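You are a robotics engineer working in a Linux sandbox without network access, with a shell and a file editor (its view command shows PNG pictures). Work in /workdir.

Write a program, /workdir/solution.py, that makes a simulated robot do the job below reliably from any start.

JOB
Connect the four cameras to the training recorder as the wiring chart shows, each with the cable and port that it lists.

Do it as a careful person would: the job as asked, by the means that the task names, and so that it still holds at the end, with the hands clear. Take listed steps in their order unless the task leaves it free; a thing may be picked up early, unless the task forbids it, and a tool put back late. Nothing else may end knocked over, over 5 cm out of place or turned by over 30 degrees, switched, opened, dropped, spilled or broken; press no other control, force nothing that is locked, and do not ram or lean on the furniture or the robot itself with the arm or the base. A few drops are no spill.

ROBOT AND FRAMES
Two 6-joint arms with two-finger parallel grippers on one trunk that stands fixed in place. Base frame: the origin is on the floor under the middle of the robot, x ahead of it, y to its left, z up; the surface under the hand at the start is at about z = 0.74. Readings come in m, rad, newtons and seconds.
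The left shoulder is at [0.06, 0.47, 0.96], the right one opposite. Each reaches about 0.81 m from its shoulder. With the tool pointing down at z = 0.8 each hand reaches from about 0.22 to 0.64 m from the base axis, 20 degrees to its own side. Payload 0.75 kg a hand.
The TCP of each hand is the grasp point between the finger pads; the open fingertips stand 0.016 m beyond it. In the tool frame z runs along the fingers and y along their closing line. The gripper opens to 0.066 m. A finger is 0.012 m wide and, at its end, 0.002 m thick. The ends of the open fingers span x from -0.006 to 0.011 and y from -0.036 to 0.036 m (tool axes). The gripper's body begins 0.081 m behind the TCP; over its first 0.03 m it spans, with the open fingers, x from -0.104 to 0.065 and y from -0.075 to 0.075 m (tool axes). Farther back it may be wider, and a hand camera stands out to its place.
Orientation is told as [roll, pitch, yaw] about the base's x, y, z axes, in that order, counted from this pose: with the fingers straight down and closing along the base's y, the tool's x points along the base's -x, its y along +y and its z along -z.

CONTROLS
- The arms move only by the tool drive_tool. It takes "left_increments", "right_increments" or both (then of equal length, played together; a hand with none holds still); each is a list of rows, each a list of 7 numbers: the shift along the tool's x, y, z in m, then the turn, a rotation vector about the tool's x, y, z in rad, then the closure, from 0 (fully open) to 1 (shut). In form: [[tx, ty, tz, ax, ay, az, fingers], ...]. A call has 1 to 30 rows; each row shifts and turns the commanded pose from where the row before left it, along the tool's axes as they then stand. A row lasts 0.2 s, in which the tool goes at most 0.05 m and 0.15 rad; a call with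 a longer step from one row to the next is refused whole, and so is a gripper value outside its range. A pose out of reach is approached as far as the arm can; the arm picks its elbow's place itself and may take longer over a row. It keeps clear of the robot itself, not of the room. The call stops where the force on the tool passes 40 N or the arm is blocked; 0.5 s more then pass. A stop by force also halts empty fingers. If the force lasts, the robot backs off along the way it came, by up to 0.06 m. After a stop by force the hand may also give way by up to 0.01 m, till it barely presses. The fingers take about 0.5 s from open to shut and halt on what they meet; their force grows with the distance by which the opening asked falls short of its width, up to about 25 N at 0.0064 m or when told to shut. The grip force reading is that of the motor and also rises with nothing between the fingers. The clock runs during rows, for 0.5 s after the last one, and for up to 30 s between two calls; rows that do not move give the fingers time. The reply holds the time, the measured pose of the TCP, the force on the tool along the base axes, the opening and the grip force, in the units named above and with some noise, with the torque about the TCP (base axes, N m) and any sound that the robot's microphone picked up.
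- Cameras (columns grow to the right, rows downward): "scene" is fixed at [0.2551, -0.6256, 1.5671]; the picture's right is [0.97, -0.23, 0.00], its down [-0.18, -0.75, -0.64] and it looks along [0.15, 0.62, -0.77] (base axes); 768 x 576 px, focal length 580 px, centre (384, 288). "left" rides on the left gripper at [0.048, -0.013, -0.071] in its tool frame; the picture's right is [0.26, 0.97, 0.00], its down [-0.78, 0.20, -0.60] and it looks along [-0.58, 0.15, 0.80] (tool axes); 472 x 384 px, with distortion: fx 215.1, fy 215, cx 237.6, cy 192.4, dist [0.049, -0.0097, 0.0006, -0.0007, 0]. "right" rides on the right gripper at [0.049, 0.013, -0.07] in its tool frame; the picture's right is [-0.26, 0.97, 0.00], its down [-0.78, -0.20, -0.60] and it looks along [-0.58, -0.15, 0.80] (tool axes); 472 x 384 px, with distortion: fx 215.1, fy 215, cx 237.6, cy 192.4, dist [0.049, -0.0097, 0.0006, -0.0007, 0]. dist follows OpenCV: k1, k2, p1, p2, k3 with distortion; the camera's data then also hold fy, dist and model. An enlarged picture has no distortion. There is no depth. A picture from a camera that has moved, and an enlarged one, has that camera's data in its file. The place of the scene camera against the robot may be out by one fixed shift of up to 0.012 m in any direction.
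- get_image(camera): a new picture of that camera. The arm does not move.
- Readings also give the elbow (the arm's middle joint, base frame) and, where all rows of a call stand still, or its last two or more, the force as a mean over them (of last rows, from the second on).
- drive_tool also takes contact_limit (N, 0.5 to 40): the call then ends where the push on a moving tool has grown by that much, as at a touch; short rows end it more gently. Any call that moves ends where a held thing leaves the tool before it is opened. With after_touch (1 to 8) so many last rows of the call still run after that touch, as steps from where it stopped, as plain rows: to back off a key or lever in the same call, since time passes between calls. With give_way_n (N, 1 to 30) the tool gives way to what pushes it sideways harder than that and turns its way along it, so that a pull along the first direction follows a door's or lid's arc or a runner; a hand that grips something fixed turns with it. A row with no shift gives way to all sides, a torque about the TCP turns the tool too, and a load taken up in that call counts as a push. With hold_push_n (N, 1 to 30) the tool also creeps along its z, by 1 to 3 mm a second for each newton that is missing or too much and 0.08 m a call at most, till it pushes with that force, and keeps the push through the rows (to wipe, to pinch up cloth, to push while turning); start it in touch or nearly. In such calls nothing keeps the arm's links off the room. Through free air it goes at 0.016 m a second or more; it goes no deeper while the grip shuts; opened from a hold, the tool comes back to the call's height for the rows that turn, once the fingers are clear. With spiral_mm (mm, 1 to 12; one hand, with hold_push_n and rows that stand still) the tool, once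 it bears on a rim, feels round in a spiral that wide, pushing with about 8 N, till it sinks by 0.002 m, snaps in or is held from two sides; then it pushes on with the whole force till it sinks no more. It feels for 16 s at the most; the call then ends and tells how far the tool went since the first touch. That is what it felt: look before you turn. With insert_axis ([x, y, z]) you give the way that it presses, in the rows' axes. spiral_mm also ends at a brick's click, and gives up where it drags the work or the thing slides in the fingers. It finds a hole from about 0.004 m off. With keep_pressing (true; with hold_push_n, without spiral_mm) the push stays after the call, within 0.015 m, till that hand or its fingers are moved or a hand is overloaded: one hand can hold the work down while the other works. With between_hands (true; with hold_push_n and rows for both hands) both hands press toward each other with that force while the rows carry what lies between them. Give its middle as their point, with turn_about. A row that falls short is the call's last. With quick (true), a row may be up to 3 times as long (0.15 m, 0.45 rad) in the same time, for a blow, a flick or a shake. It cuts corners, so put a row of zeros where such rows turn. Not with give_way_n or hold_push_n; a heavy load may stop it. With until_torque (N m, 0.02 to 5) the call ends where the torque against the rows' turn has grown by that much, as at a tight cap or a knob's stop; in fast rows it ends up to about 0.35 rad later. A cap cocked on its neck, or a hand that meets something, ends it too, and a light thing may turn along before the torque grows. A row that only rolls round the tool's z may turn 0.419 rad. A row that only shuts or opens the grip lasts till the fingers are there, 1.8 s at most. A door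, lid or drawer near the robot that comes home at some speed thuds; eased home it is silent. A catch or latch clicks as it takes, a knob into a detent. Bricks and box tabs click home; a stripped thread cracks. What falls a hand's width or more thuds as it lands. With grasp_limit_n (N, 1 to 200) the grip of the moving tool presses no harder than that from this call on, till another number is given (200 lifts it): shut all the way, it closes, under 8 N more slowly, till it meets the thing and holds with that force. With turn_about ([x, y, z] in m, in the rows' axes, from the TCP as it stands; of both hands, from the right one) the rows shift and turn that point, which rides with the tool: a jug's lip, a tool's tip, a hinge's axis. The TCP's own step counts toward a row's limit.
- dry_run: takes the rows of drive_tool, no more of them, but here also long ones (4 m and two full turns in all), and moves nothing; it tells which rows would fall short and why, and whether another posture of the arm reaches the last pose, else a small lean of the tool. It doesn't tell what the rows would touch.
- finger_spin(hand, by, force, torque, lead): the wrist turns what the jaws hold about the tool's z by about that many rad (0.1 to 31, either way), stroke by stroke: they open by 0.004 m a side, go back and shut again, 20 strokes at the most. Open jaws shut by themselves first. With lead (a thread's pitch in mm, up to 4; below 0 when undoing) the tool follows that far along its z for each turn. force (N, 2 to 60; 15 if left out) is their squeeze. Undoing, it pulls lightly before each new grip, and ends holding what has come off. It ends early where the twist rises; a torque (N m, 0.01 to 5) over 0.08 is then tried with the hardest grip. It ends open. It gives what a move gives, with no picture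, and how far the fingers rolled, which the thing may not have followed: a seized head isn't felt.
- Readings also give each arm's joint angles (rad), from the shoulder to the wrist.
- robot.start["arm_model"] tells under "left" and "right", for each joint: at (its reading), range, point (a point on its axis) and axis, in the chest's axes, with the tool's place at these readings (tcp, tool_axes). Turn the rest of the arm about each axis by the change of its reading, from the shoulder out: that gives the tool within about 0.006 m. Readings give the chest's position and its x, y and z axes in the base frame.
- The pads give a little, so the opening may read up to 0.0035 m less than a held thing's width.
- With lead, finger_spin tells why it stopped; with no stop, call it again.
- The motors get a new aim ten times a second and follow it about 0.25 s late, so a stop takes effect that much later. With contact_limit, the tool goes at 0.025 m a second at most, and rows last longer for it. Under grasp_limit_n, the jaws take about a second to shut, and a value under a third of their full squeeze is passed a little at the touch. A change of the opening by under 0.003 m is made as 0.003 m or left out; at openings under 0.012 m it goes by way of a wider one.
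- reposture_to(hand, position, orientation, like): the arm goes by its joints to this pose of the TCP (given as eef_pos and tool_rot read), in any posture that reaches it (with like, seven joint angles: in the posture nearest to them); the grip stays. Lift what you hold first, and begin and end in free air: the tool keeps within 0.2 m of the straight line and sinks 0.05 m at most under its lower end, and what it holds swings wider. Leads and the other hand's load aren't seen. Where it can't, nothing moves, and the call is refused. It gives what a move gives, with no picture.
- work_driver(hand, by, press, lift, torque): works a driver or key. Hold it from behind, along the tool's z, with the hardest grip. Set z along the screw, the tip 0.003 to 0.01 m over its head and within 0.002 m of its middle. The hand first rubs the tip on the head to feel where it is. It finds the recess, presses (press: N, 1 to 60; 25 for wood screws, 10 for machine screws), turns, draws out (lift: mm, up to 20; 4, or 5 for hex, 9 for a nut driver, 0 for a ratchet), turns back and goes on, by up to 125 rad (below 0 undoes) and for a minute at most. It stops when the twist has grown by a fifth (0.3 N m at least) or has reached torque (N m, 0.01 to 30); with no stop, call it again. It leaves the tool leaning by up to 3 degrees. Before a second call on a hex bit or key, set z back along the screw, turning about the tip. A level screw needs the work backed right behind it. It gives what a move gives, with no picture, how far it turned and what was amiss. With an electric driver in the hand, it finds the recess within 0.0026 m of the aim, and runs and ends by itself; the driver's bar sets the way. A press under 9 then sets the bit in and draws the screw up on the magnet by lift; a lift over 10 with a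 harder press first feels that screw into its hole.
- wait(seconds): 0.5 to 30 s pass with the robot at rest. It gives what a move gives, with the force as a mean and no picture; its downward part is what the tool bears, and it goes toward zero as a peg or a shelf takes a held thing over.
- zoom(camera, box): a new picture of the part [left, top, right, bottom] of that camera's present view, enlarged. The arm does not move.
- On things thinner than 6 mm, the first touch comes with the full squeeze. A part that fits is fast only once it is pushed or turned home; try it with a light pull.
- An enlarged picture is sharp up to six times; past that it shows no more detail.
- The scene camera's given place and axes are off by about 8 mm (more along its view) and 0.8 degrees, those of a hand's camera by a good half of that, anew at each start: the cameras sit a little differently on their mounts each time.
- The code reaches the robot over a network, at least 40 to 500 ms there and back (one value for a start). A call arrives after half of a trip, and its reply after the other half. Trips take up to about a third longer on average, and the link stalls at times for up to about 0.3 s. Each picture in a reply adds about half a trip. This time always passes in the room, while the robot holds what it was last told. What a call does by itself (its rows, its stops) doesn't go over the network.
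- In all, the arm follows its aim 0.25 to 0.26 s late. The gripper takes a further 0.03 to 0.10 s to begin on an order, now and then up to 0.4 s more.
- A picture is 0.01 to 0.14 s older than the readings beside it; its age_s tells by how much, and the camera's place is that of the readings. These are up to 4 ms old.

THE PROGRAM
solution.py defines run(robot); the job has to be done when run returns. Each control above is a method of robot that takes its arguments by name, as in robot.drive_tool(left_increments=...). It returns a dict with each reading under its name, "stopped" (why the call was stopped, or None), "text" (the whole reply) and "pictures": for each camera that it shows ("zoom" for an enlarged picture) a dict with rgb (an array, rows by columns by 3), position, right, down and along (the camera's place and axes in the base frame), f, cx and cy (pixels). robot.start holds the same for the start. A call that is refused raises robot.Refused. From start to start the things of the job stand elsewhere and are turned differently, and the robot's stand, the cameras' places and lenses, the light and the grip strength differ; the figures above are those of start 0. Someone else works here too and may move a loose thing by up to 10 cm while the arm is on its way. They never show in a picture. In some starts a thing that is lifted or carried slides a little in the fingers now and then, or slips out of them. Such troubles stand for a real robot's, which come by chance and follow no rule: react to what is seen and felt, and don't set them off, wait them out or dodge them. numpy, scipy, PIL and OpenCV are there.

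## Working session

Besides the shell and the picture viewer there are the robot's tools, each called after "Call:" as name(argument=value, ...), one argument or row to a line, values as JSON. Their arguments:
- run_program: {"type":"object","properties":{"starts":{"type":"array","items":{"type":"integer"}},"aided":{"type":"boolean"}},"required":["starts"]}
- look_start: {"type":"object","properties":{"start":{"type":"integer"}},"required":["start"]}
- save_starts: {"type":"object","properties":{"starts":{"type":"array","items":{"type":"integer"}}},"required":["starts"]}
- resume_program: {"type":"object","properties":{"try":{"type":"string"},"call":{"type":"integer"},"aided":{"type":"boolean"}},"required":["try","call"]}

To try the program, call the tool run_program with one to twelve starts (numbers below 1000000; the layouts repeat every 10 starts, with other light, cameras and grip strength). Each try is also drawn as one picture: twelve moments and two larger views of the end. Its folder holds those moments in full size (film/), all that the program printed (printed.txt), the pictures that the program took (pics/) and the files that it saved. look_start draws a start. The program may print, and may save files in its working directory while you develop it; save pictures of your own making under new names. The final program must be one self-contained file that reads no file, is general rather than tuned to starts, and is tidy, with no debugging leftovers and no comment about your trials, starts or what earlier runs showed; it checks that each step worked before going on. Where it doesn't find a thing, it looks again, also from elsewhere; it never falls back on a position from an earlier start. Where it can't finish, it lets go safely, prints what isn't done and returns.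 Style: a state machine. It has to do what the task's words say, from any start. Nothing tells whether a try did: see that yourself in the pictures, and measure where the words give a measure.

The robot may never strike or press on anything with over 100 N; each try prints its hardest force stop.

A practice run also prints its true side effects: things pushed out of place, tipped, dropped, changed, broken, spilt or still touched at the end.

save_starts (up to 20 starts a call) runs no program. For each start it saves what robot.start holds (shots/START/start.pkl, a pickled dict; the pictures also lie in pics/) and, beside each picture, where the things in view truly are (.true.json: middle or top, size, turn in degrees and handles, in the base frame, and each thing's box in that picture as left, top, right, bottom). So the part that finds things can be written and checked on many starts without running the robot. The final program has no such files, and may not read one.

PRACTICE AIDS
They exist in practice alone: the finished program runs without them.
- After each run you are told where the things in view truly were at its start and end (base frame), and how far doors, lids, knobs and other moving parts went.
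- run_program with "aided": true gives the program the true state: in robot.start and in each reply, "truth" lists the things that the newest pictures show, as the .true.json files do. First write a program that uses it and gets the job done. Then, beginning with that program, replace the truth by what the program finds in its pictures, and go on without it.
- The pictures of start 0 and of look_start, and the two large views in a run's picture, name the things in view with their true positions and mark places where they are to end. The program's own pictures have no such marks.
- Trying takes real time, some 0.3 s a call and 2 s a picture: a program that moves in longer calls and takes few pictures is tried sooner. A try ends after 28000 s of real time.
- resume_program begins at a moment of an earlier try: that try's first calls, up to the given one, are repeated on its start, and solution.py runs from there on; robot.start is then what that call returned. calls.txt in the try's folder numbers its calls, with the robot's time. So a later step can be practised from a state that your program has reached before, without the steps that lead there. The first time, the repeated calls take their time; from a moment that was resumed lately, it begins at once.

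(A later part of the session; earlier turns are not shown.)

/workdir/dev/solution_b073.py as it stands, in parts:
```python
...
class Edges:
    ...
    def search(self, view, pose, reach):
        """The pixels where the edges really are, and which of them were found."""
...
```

```bash
cd /workdir && sed -n 1,145p src/60_job.py | grep -v '#D$'; echo ...; sed -n 559,800p src/60_job.py | grep -v '#D$'
```

```text
# ---------------------------------------------------------------- the job

CABLE_COUNT = 4
MOST_PICKS, MOST_TUCKS = 110, 8
MOST_GAP = 3 * MM
CARRY_Z = TABLE_Z + 0.085
LIGHT_PINCH = 3
CHART_LOOKS = ((0, 0.995), (0, 0.95), (0, 1.05), (0.1, 1.0), (-0.1, 1.0), (0, 0.9), (0, 1.12))
LOOKOUTS = ((0.49, 0.3), (0.49, 0.04), (0.49, -0.3), (0.49, -0.1), (0.52, 0.2), (0.53, 0.37),
            (0.52, -0.2), (0.53, -0.37), (0.55, 0.01))
RAKINGS = ((0, 1.5), (16, 0.5), (-28, 6))
WAGGING = (0.02, 0.045, 0, -0.045, -0.02, 0.02, 0.045, 0, -0.045, 0)


class Job:
    """The state machine: each state is a method that returns the next one, or None at the end."""

    def __init__(self, robot):
        readings = dict(robot.start)
        self.hands = [Hand(robot, side, readings) for side in ('left', 'right')]
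        self.hand = self.hands[0]
        self.cables, self.sockets, self.sights, self.views, self.hooks = [], [], [], [], []
        self.chart_looks, self.lookouts = CHART_LOOKS, []
        self.pick = self.seen = self.held = self.target = self.broken_step = None
        self.picks_left, self.tucks_left, self.tries_left = MOST_PICKS, MOST_TUCKS, 0
        self.face_depth, self.leaning = 0.0, None

    def run(self):
        state = self.calibrate
        while state:
            try:
                state = state()
            except Exception as error:
                print(f'The step "{state.__name__}" failed: {error}')
                self.broken_step, state = state, {self.recover: self.finish, self.finish: None}.get(state, self.recover)

    # ------------------------------------------------------------ helpers

    def park(self, hand):
        return hand.go(tool_pose([0.27, 0.4 * hand.sign, 1.08]))

    def use(self, hand):
        if hand is not self.hand:
            self.park(self.hand)
        self.hand = hand
        return hand

    def plan(self, sightings):
        return [pick for sighting in sightings for pick in plan_picks(sighting, self.hands, self.views)]

    def begin(self, picks):
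        """The state that begins the best of the picks."""
        self.pick, self.tries_left = min(picks, key=lambda pick: pick.cost), 3
        return self.rake if self.pick.grip is RAKE else self.tug if self.pick.tail else self.approach

    @property
    def devices(self):
        return [box for socket in self.sockets if socket.pose for box in socket.boxes]

    @property
    def bench_middle(self):
        """The middle of the free bench before the devices."""
        return np.array([np.mean([socket.pose.t[0] for socket in self.sockets if socket.pose]) - 0.17, 0, TABLE_Z])

    def note_sockets(self, view, seen, shift, angle):
        """Add what a picture shows of the sockets, to within so much (m, rad), to what is known."""
        for socket, pose in seen.items():
            socket.pose = socket.pose or pose
            self.sights.append(Sight(self.hand, view, socket, pose, shift, angle))
        if seen:
            reconcile(self.hands, self.sights)
        self.note_obstacles()

    def note_obstacles(self):
        for hand in self.hands:
            hand.obstacles = [STAND] + self.devices

    @property
    def tip(self):
        """The held plug's tip in the socket's frame: depth, aside and up, in mm."""
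        return (self.target.inverse @ self.hand.pose @ self.held)(NOSE_TIP) / MM

    @property
    def depth(self):
        """How far the tip is past the face as that was felt, in mm."""
        return self.tip[0] - self.face_depth

    @property
    def snapped(self):
        """Whether the plug has been heard to go home."""
        return 'snap' in self.hand.heard or 'click' in self.hand.heard

    def aimed(self, depth, aside, up):
        """The tool's pose that puts the tip there."""
        return at_socket(self.target, self.held, depth * MM, aside * MM, up * MM)

    def push(self, poses, inward, upward=0.0):
        """Follow the poses with the tip pushing (N); False if the arm was stopped."""
        return self.hand.follow(poses, self.target.R @ [inward, 0, upward], self.held(NOSE_TIP), 0) is not None

    def shove(self, way, limit, done):
        """Wag the plug inward (way 1) or outward (-1) until done(), with more force, up to limit(), where it stalls."""
        force = 5
        for _ in range(20):
            if done() or force > limit():
                break
            depth, aside, up = self.tip
            self.push([self.aimed(depth + way * 0.45 * (k + 1), aside, up) @ Pose(R=turn(Z * wag * 0.6))
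                       for k, wag in enumerate(WAGGING[:5] + (0,))], way * force)
            force += 1 if way * (self.tip[0] - depth) > 1.6 else 4
        self.hand.relax()
        return done()

    def well_held(self):
        """Whether the fingers hold the boot squarely by its sides, so that it can be plugged in."""
        offset = self.pick.grip.held.step_to(self.held)
        return (abs(self.hand.width - BOOT_WIDTH + MM) < 1.3 * MM and abs(offset[3]) < 5 * DEG and offset[2] > -4 * MM
                and self.pick.grip.tilt == self.pick.final.tilt
                and insertion_cost(self.hand, self.pick.socket, self.held) < np.inf)

    def fit_held(self, view, least_share, wide=False):
        """Measure how the plug sits between the fingers; True if it shows there."""
        model = plug_model(self.pick.cable, view.near_finger)
        starts = [np.zeros(6)]
        if wide:
            starts += [np.r_[x * MM, 0, z * MM, 0, pitch, 0]
                       for x, z, pitch in lattice([-5, 0, 5], [0, -4], [-0.25, 0, 0.25, 0.5])]
            starts += [np.r_[0, 0, 0, roll, 0, 0] for roll in (-0.75, -0.4, 0.4, 0.75, 1.57)]
            starts += [self.held.step_to(self.pick.grip.tool.inverse)]
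        fit = max((fit_edges(view, model, view.tool @ self.held.nudged(start), [3 * MM] * 3 + [0.08, 0.15, 0.08],
                             (14, 10, 7, 5, 3, 2, 2)) for start in starts), key=lambda fit: fit.count)
        if fit.share < 0.7 and not wide:
            return self.fit_held(view, least_share, True)
        if fit.share < least_share or fit.count < 40:
            return False
        self.held = view.tool.inverse @ fit.pose
        return True

...
    def give_up(self):
        """This hand does not get the plug in as it holds it now."""
        self.pick.socket.setbacks[self.hand.side] += 1
        return self.lay_down

    def let_go(self):
        """Leave the plug; a way that has left it where it was will not be the first choice again."""
        self.pick.cable.tried.append((self.pick.origin, self.pick.tail))
        self.leave()
        return self.survey

    # ------------------------------------------------------------ plugging in

    def carry(self):
        hand = self.hand
        self.target = self.pick.socket.pose
        if hand.go(at_socket(self.target, self.held, -0.04, 0, 0.01), CARRY_Z):
            return self.align
        return self.give_up

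    def align(self):
        """Close in on the socket, low and a little to its side so that the camera sees both it and the plug."""
        hand, socket = self.hand, self.pick.socket
        self.tries_left -= 1
        for gap, aside in ((26, 6), (11, 4)):
            if not hand.glide(self.aimed(-gap, -aside * hand.sign, -3)):
                return self.give_up
            view = hand.look(((hand.pose @ self.held).t + self.target.t) / 2, 3.4)
            if hand.width < 7 * MM:
                return self.let_go
            if gap > 20 and not self.fit_held(view, 0.55):
                return self.give_up
            if gap > 20 and not self.well_held():
                return self.regrip
            plug = view.tool @ self.held
            hidden = view.fingers | grow(view.mask(plug(NOSE), plug(BOOT)) | view.coloured & (view.saturation > 0.3), 3)
            places = match_sockets(view, self.target, socket.framed, hidden, [(gap / 2 + 2) * MM] * 2)
            fit = fit_edges(view, socket_model(socket.framed, hidden), places[0][1],
                            [8 * MM] * 3 + [0.015] * 3, (6, 4, 3, 2)) if places else Fit(self.target)
            if fit.share > 0.6:
                self.note_sockets(view, {socket: fit.pose}, 0.4 * MM, 10 * DEG)
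                self.target = Pose(self.sights[-1].pose.t, socket.pose.R)
            elif gap > 20:
                return self.align if self.tries_left > 0 else self.give_up
        return self.enter

    def enter(self):
        """Touch the face just above the socket, and wag the tip down over it until it slips in."""
        hand = self.hand
        hand.heard, self.face_depth = '', 0.0
        hand.move([self.aimed(-8, 0, 6.5), self.aimed(-5.5, 0, 5.5), self.aimed(-3, 0, 4.5)])
        if hand.follow([self.aimed(-0.5, 0, 4), self.aimed(1.2, 0, 3.5)], rest=0) is None:
            return self.withdraw
        self.push([self.aimed(1.2, 0, 3.5)], 2.5)
        self.face_depth = np.clip(self.tip[0], -1.5, 2.8)
        for goal in (-0.3, -0.3, -1.3, 1.2):
            depth, aside, up = self.tip
            if depth > self.face_depth + (1.8 if up < 2.5 else 4):
                break
            self.push([self.aimed(self.face_depth + 1.2 * share, aside * (1 - share), up + (goal - up) * share)
                       @ Pose(R=turn(Z * wag)) for share, wag in zip(np.linspace(0.1, 1, 10), WAGGING)],
                      2.5, np.clip(goal - up, -0.5, 0.5))
        return self.seat

    def seat(self):
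        """Push straight on until the latch is heard or the plug is all the way in; hard only where it is well in."""
        def limit():
            return np.clip(3 * self.depth, 8, 30) if self.depth < full + 0.5 else 16 * (self.depth < full + 9)

        full = SEATED_DEPTH / MM
        if self.shove(1, limit, lambda: self.snapped):
            self.shove(1, lambda: 13, lambda: self.depth > full - 0.8)
        elif self.depth < full - 0.8 or np.abs(self.tip[1:]).max() > 2.5:
            return self.withdraw
        depth, aside, up = self.tip
        self.push([self.aimed(depth + step, aside, up) for step in (1, 2)], 8)
        self.hand.relax()
        return self.release

    def withdraw(self):
        """Draw the plug back for another try. One that sticks in the socket is let go and looked at."""
        hand = self.hand
        if not self.shove(-1, lambda: 30, lambda: self.depth < 2):
            self.tries_left -= 1
            return self.seat if self.tries_left > 0 else self.release
        hand.follow(hand.pose.line_to(self.aimed(-12, *self.tip[1:]), 4 * MM, 0.1), rest=3)
        if hand.width < BOOT_HEIGHT - MM:
            return self.release
        return self.align if self.tries_left > 0 else self.give_up

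    def release(self):
        hand = self.hand
        hand.open_to(0.024)
        hand.follow(hand.pose.line_to(backed(hand.pose, 0.03), 0.01, 0.1) + [backed(hand.pose, 0.05), backed(hand.pose, 0.07)])
        hand.open_to(FULL_OPENING)
        return self.verify

    def verify(self):
        """See how the plug stands in its socket."""
        socket = self.pick.socket
        plug = standing_plug(self.hand.look(socket.pose(BOOT_MIDDLE), 2.8), socket)
        socket.filled, socket.proud = self.snapped or bool(plug), bool(plug) and socket.gap_to(plug) > MOST_GAP
        if socket.filled:
            socket.cable.laid, socket.cable.roll = [], 0.0
        return self.press_home if socket.proud and self.picks_left > 0 else self.survey

    def press_home(self):
        """Pinch a plug that stands proud of its socket, to push it in."""
        socket = next(socket for socket in self.sockets if socket.proud)
        self.picks_left, self.tries_left, socket.filled = self.picks_left - 5, 3, False
        self.note_obstacles()
        ways, socket.filled, socket.proud = inserters(socket, self.hands), True, False
        if not ways:
            return self.survey
        hand, grip = min(ways, key=ways.get)
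        self.use(hand).open_to(FULL_OPENING, 0)
        plug = hand.go(backed(socket.pose @ grip.tool, 0.05)) and standing_plug(hand.look(socket.pose(BOOT_MIDDLE), 2.8), socket)
        if not plug or socket.gap_to(plug) < MOST_GAP:
            return self.survey
        plug, socket.filled = Pose(plug.t, socket.pose.R), False
        self.pick = Pick(Sighting(socket.cable, plug, [], 0), socket, hand, grip, plug, 0, 0, grip)
        self.target, self.held, self.face_depth, hand.heard = plug @ Pose(X * socket.gap_to(plug)), grip.held, 0.0, ''
        hand.open_to(0.026)
        for distance in (0.015, 0):
            hand.place(backed(plug @ grip.tool, distance), 1.5 * MM, 2)
        hand.pinch()
        return self.seat

    # ------------------------------------------------------------ ending

    def check_stand(self):
        """Look back along the foot of the stand for a loop of cable that leans on it."""
        self.note_obstacles()
        for hand in sorted(self.hands, key=lambda hand: hand is not self.hand):
            point = STAND_FOOT + Y * 0.16 * hand.sign
            poses = (hand.vantage(point, distance, slope * DEG, heading * DEG)
                     for heading, distance, slope in product((180, 160, -160, 140, -140), (0.24, 0.2), (68, 60)))
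            self.use(hand).open_to(FULL_OPENING, 0)
            if not any(hand.go(pose) for pose in islice((pose for pose in poses if hand.can(pose, 0.012)), 4)):
                continue
            view = hand.look(point, 1.1)
            for cable in self.cables:
                apex = leaning_point(view, cable)
                if apex is not None:
                    self.leaning = cable, apex
                    return self.tuck if self.tucks_left > 0 else self.inspect
        self.leaning = None
        return self.inspect

    def tuck(self):
        """Draw a leaning loop off the stand by one of its legs, and let it back, low, into the gap underneath."""
        (cable, apex), self.tucks_left = self.leaning, self.tucks_left - 1
        hand = self.hands[int(apex[1] < 0)]
        view = self.look_down(hand, np.array([STAND_X + 0.08, apex[1], TABLE_Z]))
        ways = leg_pinches(view, cable, hand, apex) if view else []
        if not ways:
            return self.check_stand
        _, spot, grip = min(ways, key=lambda way: way[0])
        cable.tried.append((spot.t, None))
        pinched = self.pinch_cable(cable, spot, grip)
        if pinched:
            spot, tool = pinched
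            away = spot.R[:, 0] * np.sign(spot.R[0, 0])
            dipped = Pose(spot.t + Z * 2 * MM, turn(np.cross(away, Z) * 10 * DEG)) @ tool.shifted(-spot.t)
            hand.relax()
            for backs in ((0.01, 0.02, 0.03, 0.04), np.arange(0.035, -0.001, -0.005)):
                way = [dipped.shifted(away * back) for back in backs]
                hand.move(list(takewhile(lambda pose: hand.can(pose, 0), way)) or [hand.pose])
        self.leave()
        return self.check_stand

    def inspect(self):
        """See that every plug still stands in its socket, all the way in."""
        plugs, begun = {}, [socket for socket in self.sockets if socket.begun]
        for socket in sorted(begun, key=lambda s: -s.pose.t[1] * self.hand.sign):
            hand = self.hands[int(socket.pose.t[1] < 0)]
            for pose in islice(hand.close_vantages(socket.pose.t), 0, 12, 3):
                if not plugs.get(socket) and self.use(hand).go(pose):
                    hand.open_to(FULL_OPENING)
                    view = hand.look(socket.pose(BOOT_MIDDLE), 2.0)
                    plugs = {other: plugs.get(other) or standing_plug(view, other) for other in begun}
        for socket in begun:
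            socket.filled = bool(plugs.get(socket))
            socket.proud = socket.filled and socket.gap_to(plugs[socket]) > MOST_GAP
        if self.picks_left <= 0:
            return self.finish
        if any(socket.proud for socket in begun):
            return self.press_home
        return self.survey if any(cable.open_sockets for cable in self.cables) else self.finish

    def recover(self):
        """After a step that has broken off: let go, and look again."""
        self.picks_left, self.hooks = self.picks_left - 20, []
        for cable in self.cables:
            cable.goal = None
        self.leave()
        if self.picks_left <= 0:
            return self.finish
        first_steps = (self.calibrate, self.read_chart, self.find_devices, self.measure_sockets)
        return self.broken_step if self.broken_step in first_steps else self.survey

    def finish(self):
        if len(self.cables) < CABLE_COUNT:
            print(f'Not done: only {len(self.cables)} rows of the chart could be read.')
        for socket in self.sockets:
            if socket.proud or not socket.filled:
                print(f'Not done: {socket.name} is not connected.')
        if self.leaning:
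            print(f'Not done: the {self.leaning[0].name} cable may still lean on the stand.')
        for hand in self.hands:
            self.park(hand)


def run(robot):
    Job(robot).run()
```

```bash
cd /workdir && cat > dev/mont.py <<'E'
import sys, cv2, numpy as np, glob, os
run, cols, px = sys.argv[1], int(sys.argv[2]), int(sys.argv[3])
ims=[]
for n in sys.argv[4:]:
    f=glob.glob(f'/workdir/runs/{run}/pics/{int(n):03d}_*.png')[0]
    im=cv2.imread(f); h=int(px*0.8); im=cv2.resize(im,(px,h),interpolation=cv2.INTER_AREA)
    cv2.putText(im,n,(4,18),0,0.6,(0,255,255),2); ims.append(im)
while len(ims)%cols: ims.append(np.zeros_like(ims[0]))
cv2.imwrite('/tmp/m.png',np.vstack([np.hstack(ims[i:i+cols]) for i in range(0,len(ims),cols)]))
E
python3 dev/mont.py 073_start407 4 400 695 697 713 717 720 724 727 730 734 737 740
```

```text
(no output)
```

View /tmp/m.png

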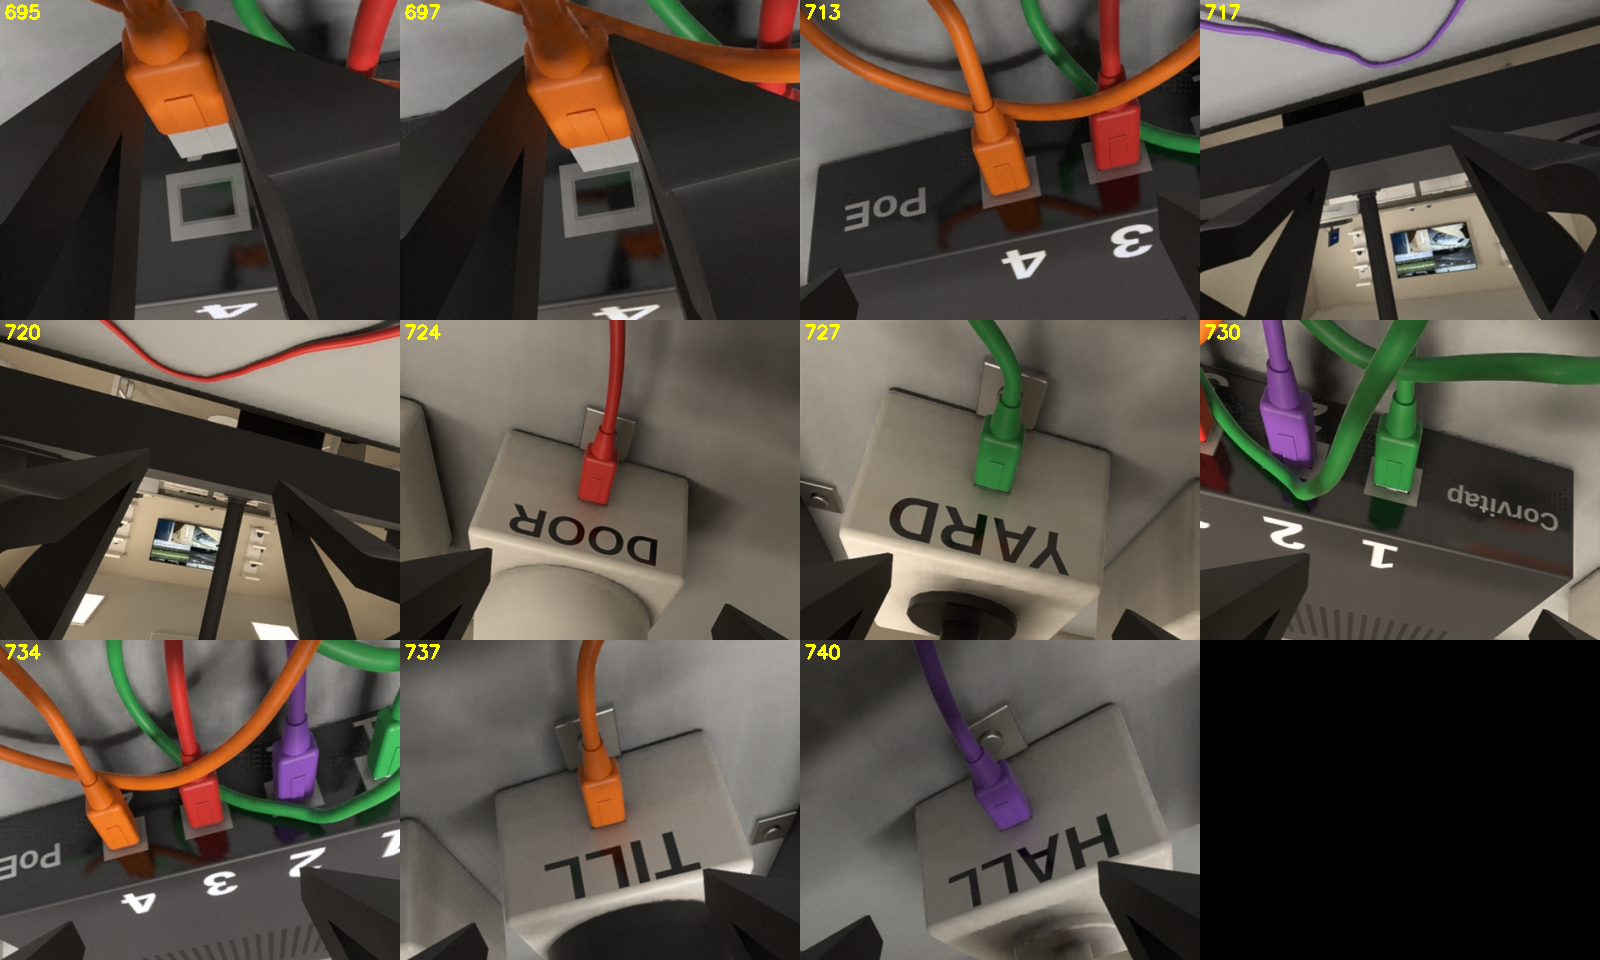

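```bash
cd /workdir && ls runs/073_start406/pics/*.png | sed 's/.*\///; s/_.*//' | sort -n | uniq | awk '$1>=490' | tr '\n' ' '; grep -n "def standing_plug" -A32 src/*.py | grep -v '#D$' | cut -d- -f3- | cut -c1-170; grep -n "def gap_to" -A6 src/*.py | cut -c1-170
```

```text
490 492 498 502 504 525 527 529 531 533 534 536 538 543 551 553 558 561 563 577 579 592 594 613 615 637 639 660 662 674 676 700 702 724 726 746 748 769 771 788 790 804 806 829 831 833 837 838 840 842 847 850 852 865 867 886 889 892 896 899 902 906 909 913 916 936 938 951 953 977 979 999 1001 1015 1017 1038 1040 1062 1064 1081 1083 1105 1107 1127 1129 1150 1152 1174 1176 1189 1191 1214 1216 1238 1240 1257 1259 1281 1283 1304 1306 1327 1329 1351 1353 1366 1368 1389 1391 1412 1414 1435 1437 1456 1458 1480 1482 1503 1505 1518 1520 1539 1541 1565 1567 1569 1572 1573 1575 1577 1583 1586 1588 1606 1609 1612 1616 1619 1622 1627 1630 1633 1635 1638 1641 1645 1648 1651 1655 1658 1661 1663 1666 1669 1673 1676 1679 1684 1687 1690 1692 1695 1698 1702 1705 1708 1712 1715 1718 1720 1723 1726 1730 1733 1736 1740 1743 1746 1749 1752 1755 1759 1762 1765 1769 1772 1775 1777 1780 1783 1787 1790 1793 1797 1800 1803 src/55_plan.py:269:def standing_plug(view, socket):
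    """The pose of the cable's plug if the picture shows it standing in the socket, all the way or not; else None."""
    if not view.inside(view.project(socket.pose(BOOT))).all():
        return None
    own = socket.cable.pixels(view)
    others = view.fingers | grow(view.coloured & ~own, 1)
    fit = max((fit_edges(view, plug_model(socket.cable, others, False), socket.pose @ Pose(-X * gap * MM),
                         [5 * MM, 2 * MM, 0.7 * MM, 0.02, 0.02, 0.04], (10, 7, 5, 3, 2, 2)) for gap in (0, 5, 10)),
              key=lambda fit: fit.count)
    boot = view.mask(fit.pose(BOOT)) & ~others
    return fit.pose if fit.share > 0.6 and boot.sum() > 500 and own[boot].mean() > 0.7 else None


def leaning_point(view, cable):
    """Where the cable shows against the face of the stand, or None."""
    pixels = np.argwhere(vivid(view, cable.pixels(view), 1.2 * VIVID))[:, ::-1]
    points = view.hit(pixels[view.ray(pixels)[:, 0] < 0], STAND_FOOT, X)
    points = points[(np.abs(points - STAND_FOOT - Z * 0.033) < [1, 0.45, 0.034]).all(1)]
    return np.median(points, 0) if len(points) > 15 else None


def leg_pinches(view, cable, hand, apex):
    """The ways to pinch a leg of the cable's loop a little before its apex, as (cost, spot, grip)."""
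    spots = [pose @ Pose(-BOOT_MIDDLE) for trail in cable_trails(view, cable)[:4] for pose in trail[2:-2]
             if np.linalg.norm(pose.t - apex) < 0.17]
    grips = sorted((grip for grip in CABLE_GRIPS if not grip.roll), key=lambda grip: grip.cost)
    return [(grip.cost + 30 * grip.fitted(view, other_things(view, cable, spot), spot)[0] + 3 * abs(spot.R[1, 0])
             + 50 * abs(spot(BOOT_MIDDLE)[0] - STAND_X - 0.075)
             + sum(2 * (np.linalg.norm(place - spot.t) < 0.04) for place, _ in cable.tried), spot, grip)
            for spot in spots for grip in islice((grip for grip in grips if can_take(hand, spot, grip)), 1)]

src/50_hand.py:124:    def gap_to(self, plug):
src/50_hand.py-125-        """How far a plug's boot stands off the socket."""
src/50_hand.py-126-        return -self.pose.inverse(plug.t)[0]
src/50_hand.py-127-
src/50_hand.py-128-    @property
src/50_hand.py-129-    def boxes(self):
src/50_hand.py-130-        """The device around the socket, and the plug in it."""
```

```bash
cd /workdir && python3 dev/mont.py 073_start406 4 400 543 551 553 558 561 563 577 579 592 594 613 615 829 833 847 852 886 889 899 902
```

```text
(no output)
```

View /tmp/m.png

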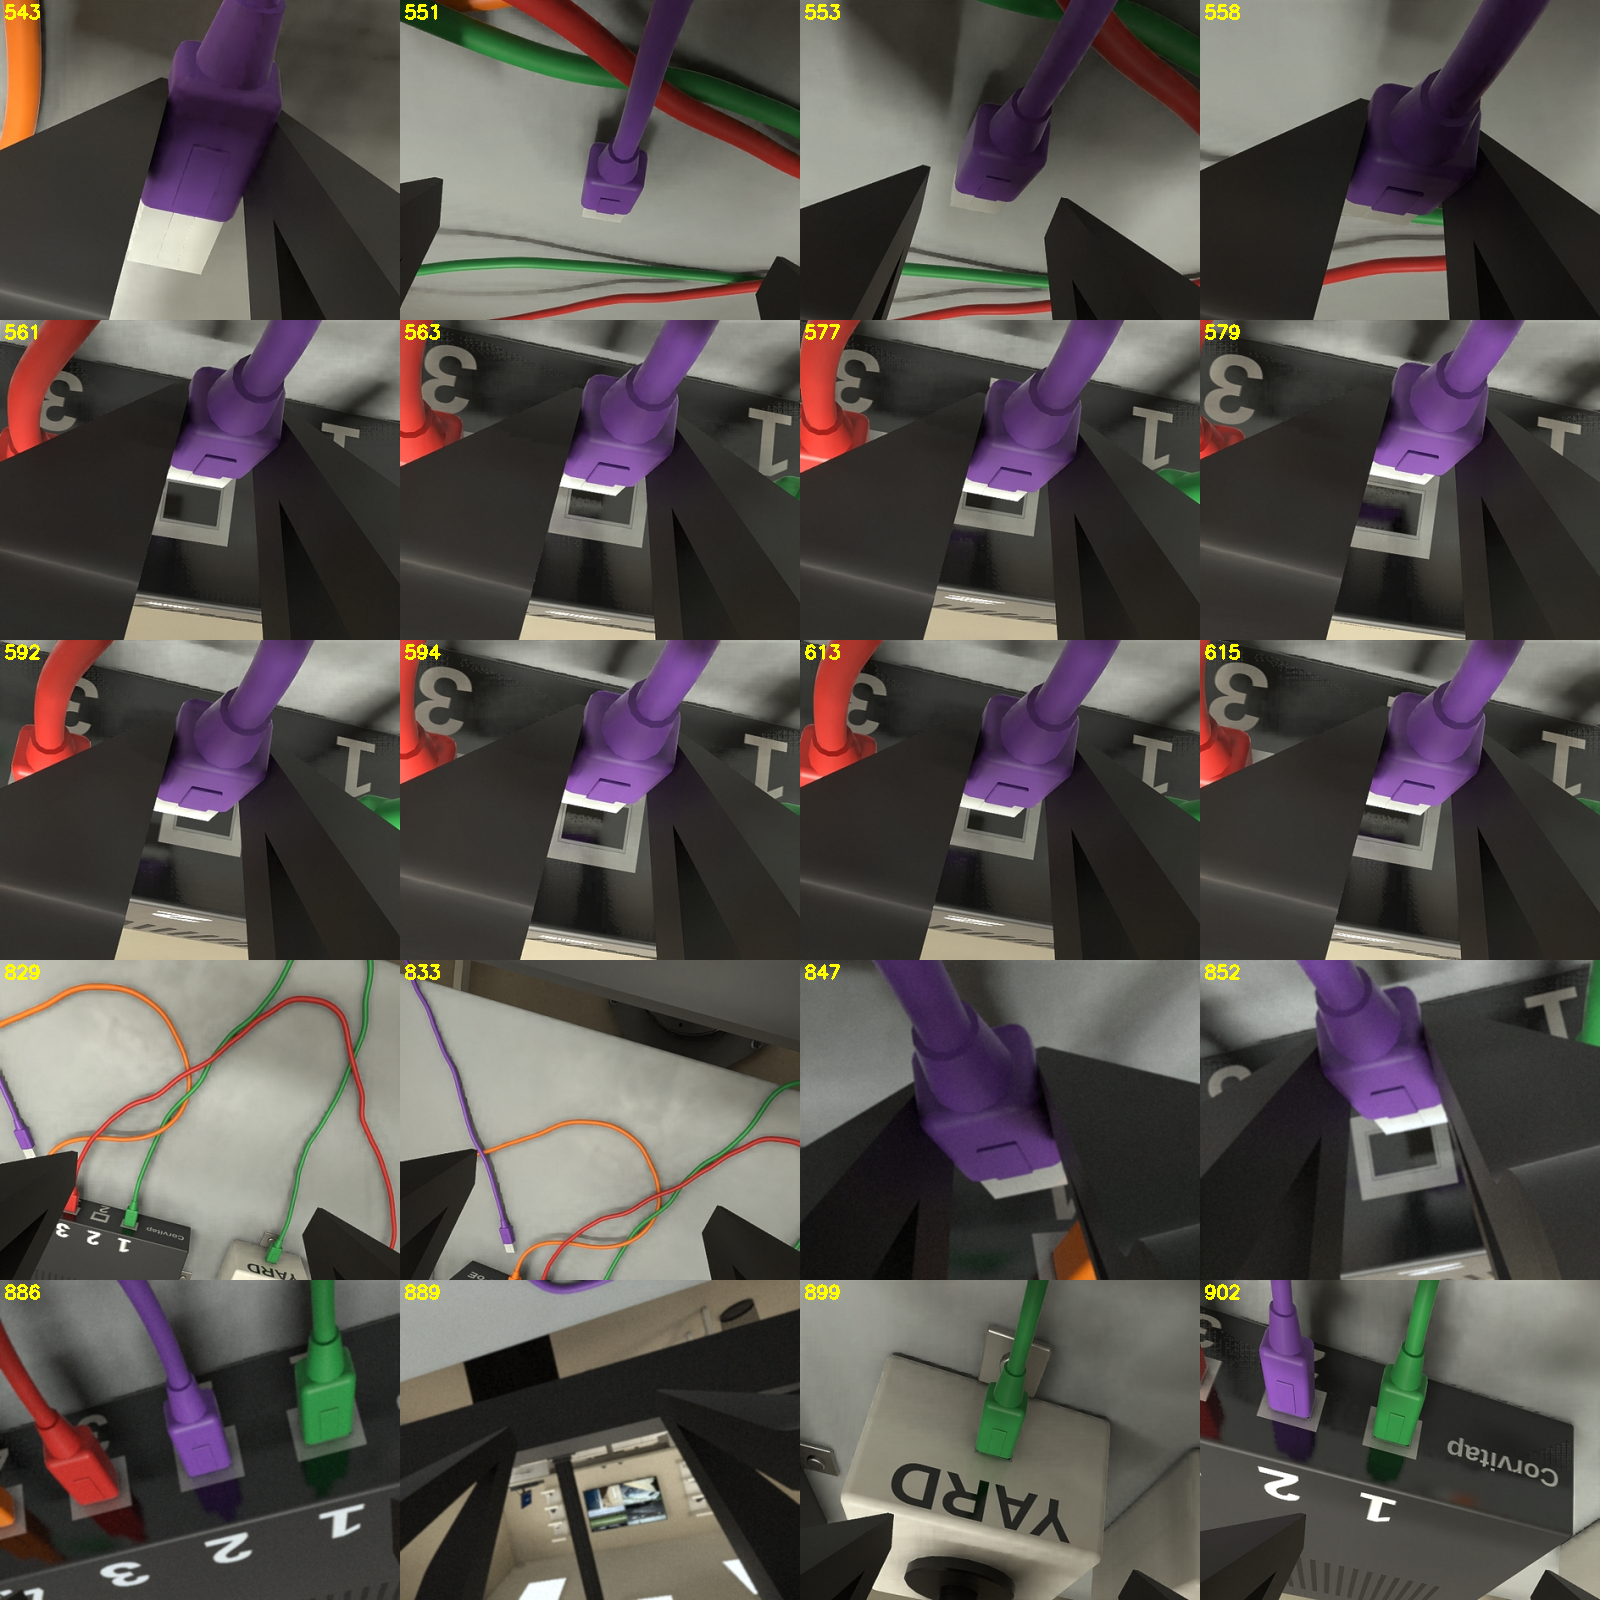

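```bash
cd /workdir && python3 dev/mont.py 073_start406 4 400 906 909 913 916 936 938 951 953 977 979 1539 1541 1565 1567 1572 1577 1583 1588 1606 1622
```

```text
(no output)
```

View /tmp/m.png

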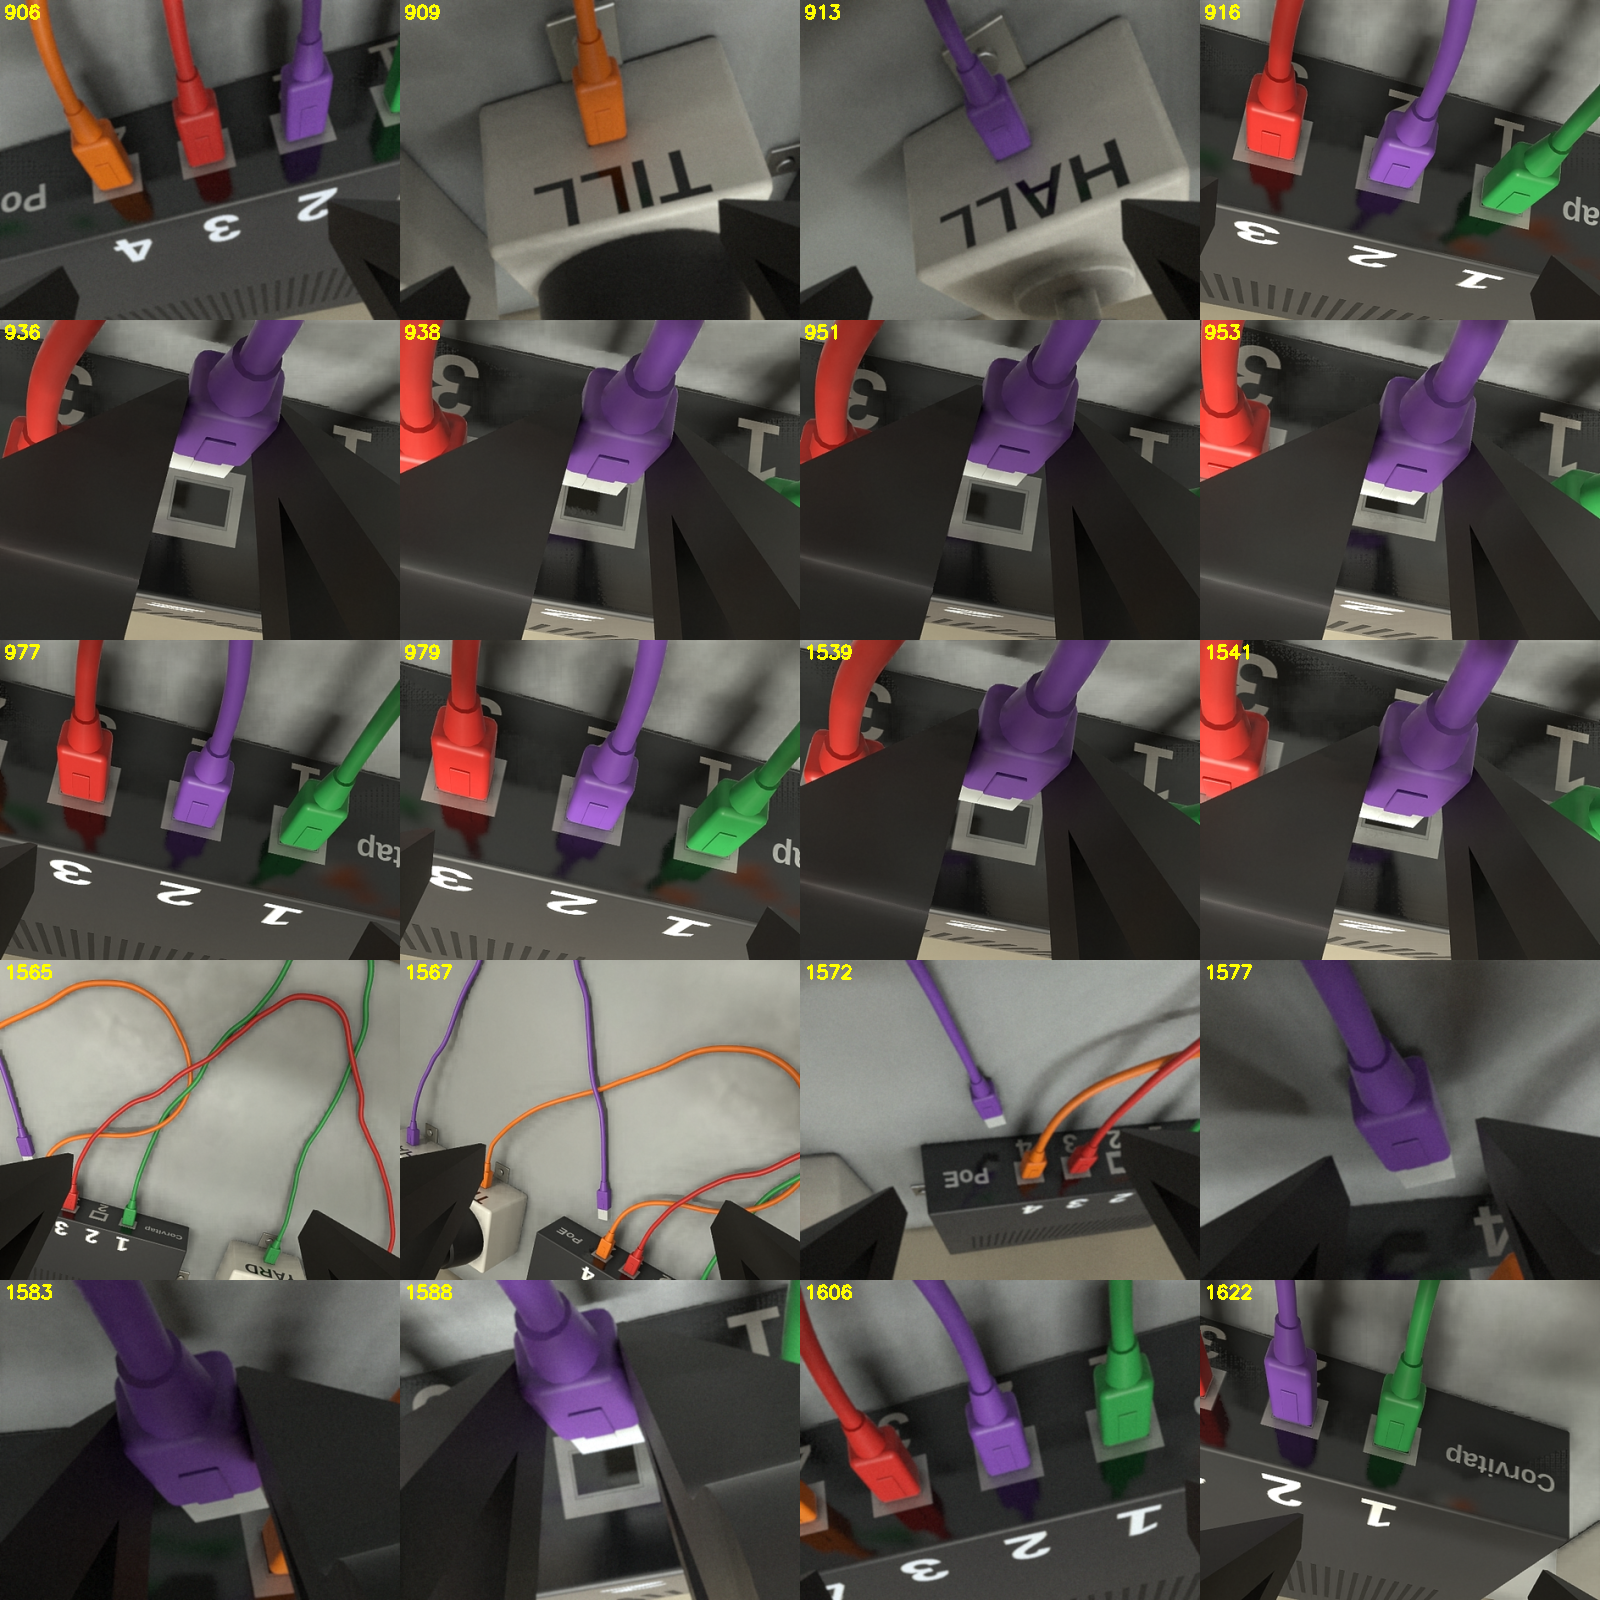

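Call:
run_program(
  starts=[416],
)

```text
start 416: the program ran to its end; ended at 1297 s after 707 calls; force stops 1, the hardest at 40 N; side effects: none; picture: runs/074_start416/film.png
truly, at the start (base frame, m): red network cable middle [0.382, 0.337, 0.743]; red plug middle [0.28, 0.184, 0.745], turned 154.0 degrees; red plug middle [0.323, 0.163, 0.745], turned 154.0 degrees; green network cable middle [0.448, -0.232, 0.743]; green plug middle [0.385, -0.072, 0.745], turned 33.0 degrees; green plug middle [0.425, -0.046, 0.745], turned 33.0 degrees; orange network cable middle [0.317, 0.252, 0.746]; orange plug middle [0.392, 0.085, 0.745], turned -147.0 degrees; orange plug middle [0.432, 0.111, 0.745], turned -147.0 degrees; purple network cable middle [0.271, -0.175, 0.743]; purple plug middle [0.306, 0.006, 0.745], turned -18.0 degrees; purple plug middle [0.351, -0.009, 0.745], turned -18.0 degrees
truly, at the end (base frame, m): red network cable middle [0.354, 0.187, 0.755]; red plug middle [0.507, -0.008, 0.772], turned -90.0 degrees; red plug middle [0.507, 0.38, 0.772], turned -90.0 degrees; green network cable middle [0.333, 0.132, 0.752]; green plug middle [0.507, 0.245, 0.772], turned -89.0 degrees; green plug middle [0.507, 0.064, 0.772], turned -89.0 degrees; orange network cable middle [0.369, -0.048, 0.757]; orange plug middle [0.507, -0.225, 0.772], turned -90.0 degrees; orange plug middle [0.507, -0.044, 0.772], turned -91.0 degrees; purple network cable middle [0.364, -0.131, 0.753]; purple plug middle [0.507, 0.028, 0.772], turned -91.0 degrees; purple plug middle [0.507, -0.36, 0.772], turned -91.0 degrees
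```

```bash
cd /workdir && sed -n 575,770p src/60_job.py | grep '#D$' | cut -c1-260; sed -n 95,140p src/50_hand.py; grep -n "SEATED_DEPTH =" src/*.py
```

```text
            dbg('socket', places and round(places[0][0], 2), fit.count, round(fit.share, 2), fmt(fit.pose), 'tip', np.round((fit.pose.inverse @ plug)(NOSE_TIP) * 1e3, 1))  #D
            shot(view, 'align', plug, socket=fit.pose)  #D
        trace = [self.tip]  #D
        trace += [self.tip]  #D
        trace += [self.tip]  #D
            trace += [self.tip]  #D
        dbg('enter', *np.round(trace, 1))  #D
        dbg('pressed', np.round(self.tip, 1))  #D
        say('not home', np.round(self.tip, 1))  #D
        shot(hand.look(self.target.t, 4), 'stuck', hand.pose @ self.held, socket=self.target)  #D
        say('home', self.pick.socket.name, np.round(self.tip, 1), 'face', round(self.face_depth, 1))  #D
        if not plug: say('not seen')  #D
        say('proud', socket.name)  #D
            shot(view, 'back')  #D
        say('tuck', cable.name, fmt(spot), grip.name)  #D
        shot(view, 'tuck', spot)  #D
                    shot(view, 'inspect', socket.pose)  #D
            if not socket.filled: say('unplugged', socket.name)  #D
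        """Over the bare bench: find where the camera sits against the fingertips, and its tint.
        True if the fingers' outline fits well."""
        view = self.look(self.pose(Z * TIP_Z), 1.6)
        guesses = lattice([-7, 0, 7], [-7, 0, 7], [-14, -7, 0, 7, 14]) * MM @ view.camera.R.T
        best = max((fit_edges(view, finger_model(self.width), view.tool.shifted(guess), [8 * MM] * 3 + [0.4 * DEG] * 3,
                              (20, 14, 9, 5, 3, 2), view.tool) for guess in guesses), key=lambda fit: fit.share)
        dbg('fingers', best.count, round(best.share, 2))  #D
        if best.share > self.finger_share:
            self.offset, self.finger_share = self.mount.inverse @ best.pose.inverse @ view.camera, best.share
        bench = view.rgb[~view.fingers & (view.grey > 80) & (view.rgb.max(2) < 245) & (view.saturation < 0.3)]
        if len(bench) > 1000:
            self.white = self.white * np.median(bench / bench.mean(1, keepdims=True), 0)
        return best.share > 0.93


# ---------------------------------------------------------------- the things of the job

COLOUR_NAMES = {'red': 0, 'orange': 25, 'yellow': 55, 'green': 135, 'blue': 215, 'purple': 265, 'pink': 320}


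class Socket:
    """A socket that the chart names."""

    def __init__(self, name, mark, framed, cable):
        self.name, self.mark, self.framed, self.cable = name, mark, framed, cable
        self.pose, self.measured = None, False
        self.begun = self.filled = self.proud = False
        self.setbacks = {'left': 0, 'right': 0}

    def gap_to(self, plug):
        """How far a plug's boot stands off the socket."""
        return -self.pose.inverse(plug.t)[0]

    @property
    def boxes(self):
        """The device around the socket, and the plug in it."""
        pose = level(np.r_[self.pose.t[:2], SOCKET_Z], self.pose.heading)
        plug = [(pose, [-0.045, -0.007, -0.007], [0, 0.007, 0.006])] * self.filled
        if self.framed:
            return plug + [(pose, [0, -0.076, -1], [0.2, 0.076, 0.025])]
        return plug + [(pose, [0, -0.049, -1], [0.12, 0.049, 0.039]), (pose, [0.002, -0.04, 0], [0.12, 0.04, 0.09]),
                       (pose, [-0.008, -0.036, 0.06], [0.14, 0.036, 0.118])]


class Cable:
    """A row of the chart: a cable, known by its hue, and its two sockets."""
src/55_plan.py:3:SEATED_DEPTH = NOSE_LENGTH
```

```bash
cd /workdir && grep -c "press_home" runs/0[5-7]*/dbg.txt | grep -v ":0" | tr '\n' ' '; echo; grep -n -i "verify\|gap\|shows" runs/072_start413/dbg.txt | cut -c1-200 | head -40
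```

```text
runs/056_start146/dbg.txt:1 runs/057_start146/dbg.txt:2 
66:[66] hook ['orange', 'red'] [0.4   0.095] [0.272 0.035] gap now wish best [  4.7 -28.5   4.7   3. ]
90:[90] hook ['orange', 'red'] [0.4   0.095] [0.392 0.052] gap now wish best [ 4.7 -5.1  9.4  9.4]
114:[112] hook ['orange', 'red'] [0.337 0.062] [0.392 0.052] gap now wish best [4.6 9.8 9.1 9.8]
119:[116] hook ['purple', 'green'] [ 0.242 -0.07 ] [ 0.363 -0.021] gap now wish best [  5.2 -24.8   5.2   5.2]
143:[140] hook ['purple', 'green'] [ 0.367 -0.079] [ 0.364 -0.02 ] gap now wish best [5.1 4.9 5.1 5.1]
209:[215] -- verify t 333 cpu 25
210:[216] shows the red cable's camera 1.0 5970 45 1.0 [-0.3 -0.1 -0.4]
248:[258] -- verify t 393 cpu 32
249:[259] shows the green cable's camera 0.99 5504 78 1.0 [ 0.7 -0.2 -0.4]
285:[297] -- verify t 449 cpu 39
286:[298] shows the purple cable's camera 0.99 6360 96 1.0 [-0.1 -0.1 -0.2]
345:[364] -- verify t 546 cpu 50
346:[365] shows the orange cable's camera 1.0 6081 93 1.0 [-0.5  0.  -0.2]
383:[405] -- verify t 601 cpu 55
384:[406] shows the green cable's recorder port 0.99 5763 83 1.0 [ 0.7 -0.4 -0.5]
442:[470] -- verify t 690 cpu 63
443:[471] shows the orange cable's recorder port 1.0 6016 89 1.0 [ 0.6 -0.4 -0.1]
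502:[538] -- verify t 785 cpu 70
503:[539] shows the purple cable's recorder port 0.99 5728 92 1.0 [ 0.8 -0.1 -0.3]
580:[621] -- verify t 905 cpu 75
581:[622] shows the red cable's recorder port 1.0 4470 65 1.0 [-0.4  0.2  0. ]
600:[651] shows the purple cable's camera 0.99 3112 64 1.0 [ 0.5 -0.1 -0.1]
601:[654] shows the orange cable's camera 1.0 4902 81 1.0 [-0.  -0.  -0.2]
602:[657] shows the orange cable's recorder port 1.0 5049 82 1.0 [ 0.4 -0.1  0.3]
603:[657] shows the red cable's recorder port 1.0 6816 87 1.0 [-0.1  0.5  0.4]
604:[661] shows the purple cable's recorder port 0.99 3749 66 1.0 [ 0.5 -0.1  0.1]
605:[661] shows the green cable's recorder port 0.99 3738 58 0.95 [ 0.1 -0.   0.1]
606:[664] shows the green cable's camera 0.99 4568 75 1.0 [ 1.1  0.2 -0.5]
607:[667] shows the red cable's camera 1.0 3136 28 1.0 [ 0.1  0.1 -0. ]
```

```bash
cd /workdir && python3 - <<'E'
import glob,re,numpy as np
v=[];sn=[]
for f in sorted(glob.glob('runs/0[5-7]*/dbg.txt')):
    for l in open(f,errors='ignore'):
        m=re.search(r"shows (.*?) ([\d.]+) (\d+) (\d+) ([\d.]+) \[(.*?)\]",l)
        if m and float(m[2])>0.6 and float(m[5])>0.7 and int(m[3])>500:
            x=[float(a) for a in m[6].split()]
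            v.append((x[0],f[5:17],m[1],x,'rec' in m[1]))
a=np.array([x[0] for x in v]); rec=np.array([x[4] for x in v])
print(len(a), np.percentile(a[rec],[0,1,5,50,95,99,100]).round(1), np.percentile(a[~rec],[0,1,5,50,95,99,100]).round(1))
for x in sorted(v)[:25]: print(x[:4])
E
grep -n "home\|proud\|heard" runs/056_start146/dbg.txt runs/057_start146/dbg.txt | cut -c1-190 | tail -40
```

```text
1455 [-7.8 -1.1 -0.6  0.2  1.   1.3  1.8] [-2.3 -2.  -1.   0.   0.8  1.2  1.3]
(-7.8, '056_start146', "the purple cable's recorder port", [-7.8, -1.0, 0.4])
(-7.7, '057_start146', "the purple cable's recorder port", [-7.7, -1.4, 0.6])
(-7.1, '056_start146', "the purple cable's recorder port", [-7.1, -1.0, 0.3])
(-7.1, '057_start146', "the purple cable's recorder port", [-7.1, -1.0, 0.1])
(-7.1, '057_start146', "the purple cable's recorder port", [-7.1, -1.0, 0.3])
(-2.3, '068_start333', "the purple cable's camera", [-2.3, -0.1, -0.2])
(-2.3, '068_start333', "the purple cable's camera", [-2.3, 0.3, -0.2])
(-2.2, '057_start146', "the purple cable's camera", [-2.2, 0.4, -0.9])
(-2.2, '072_start418', "the purple cable's camera", [-2.2, 0.2, -0.6])
(-2.1, '056_start146', "the purple cable's camera", [-2.1, 0.3, -1.2])
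(-2.1, '060_start205', "the purple cable's camera", [-2.1, 0.3, -1.2])
(-2.0, '057_start146', "the purple cable's camera", [-2.0, 0.3, -1.0])
(-2.0, '057_start146', "the purple cable's camera", [-2.0, 0.5, -1.1])
(-1.9, '056_start146', "the purple cable's camera", [-1.9, 0.4, -1.1])
(-1.9, '067_start321', "the red cable's camera", [-1.9, -0.5, 0.1])
(-1.8, '059_start186', "the purple cable's camera", [-1.8, 0.2, -0.9])
(-1.8, '068_start305', "the red cable's recorder port", [-1.8, -0.5, -0.3])
(-1.7, '067_start321', "the red cable's camera", [-1.7, -0.7, 0.2])
(-1.7, '072_start431', "the green cable's camera", [-1.7, -0.9, -0.6])
(-1.6, '059_start180', "the red cable's camera", [-1.6, 0.1, -0.1])
(-1.5, '059_start182', "the purple cable's camera", [-1.5, 0.8, 0.1])
(-1.5, '059_start186', "the purple cable's camera", [-1.5, -0.3, -1.2])
(-1.5, '060_start205', "the purple cable's camera", [-1.5, -0.7, -1.5])
(-1.5, '067_start313', "the purple cable's camera", [-1.5, 0.7, -0.3])
(-1.3, '059_start185', "the purple cable's camera", [-1.3, -0.0, -0.6])
runs/056_start146/dbg.txt:10:[504] -- press_home t 1005 cpu 1
runs/056_start146/dbg.txt:11:[504] ## proud the purple cable's recorder port
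runs/056_start146/dbg.txt:27:[522] ## not home [17.2 -1.2  1. ]
runs/056_start146/dbg.txt:55:[541] ## not home [20.7 -0.8  1.2]
runs/056_start146/dbg.txt:81:[559] ## not home [20.9 -0.9  1. ]
runs/056_start146/dbg.txt:91:[569] ## home the purple cable's recorder port [19.9 -0.7  0.9] face 0.0
runs/057_start146/dbg.txt:10:[504] -- press_home t 1005 cpu 1
runs/057_start146/dbg.txt:11:[504] ## proud the purple cable's recorder port
runs/057_start146/dbg.txt:32:[532] -- press_home t 1084 cpu 3
runs/057_start146/dbg.txt:33:[532] ## proud the purple cable's recorder port
runs/057_start146/dbg.txt:47:[549] ## home the purple cable's recorder port [15.1  0.5 -0.4] face 0.0
```

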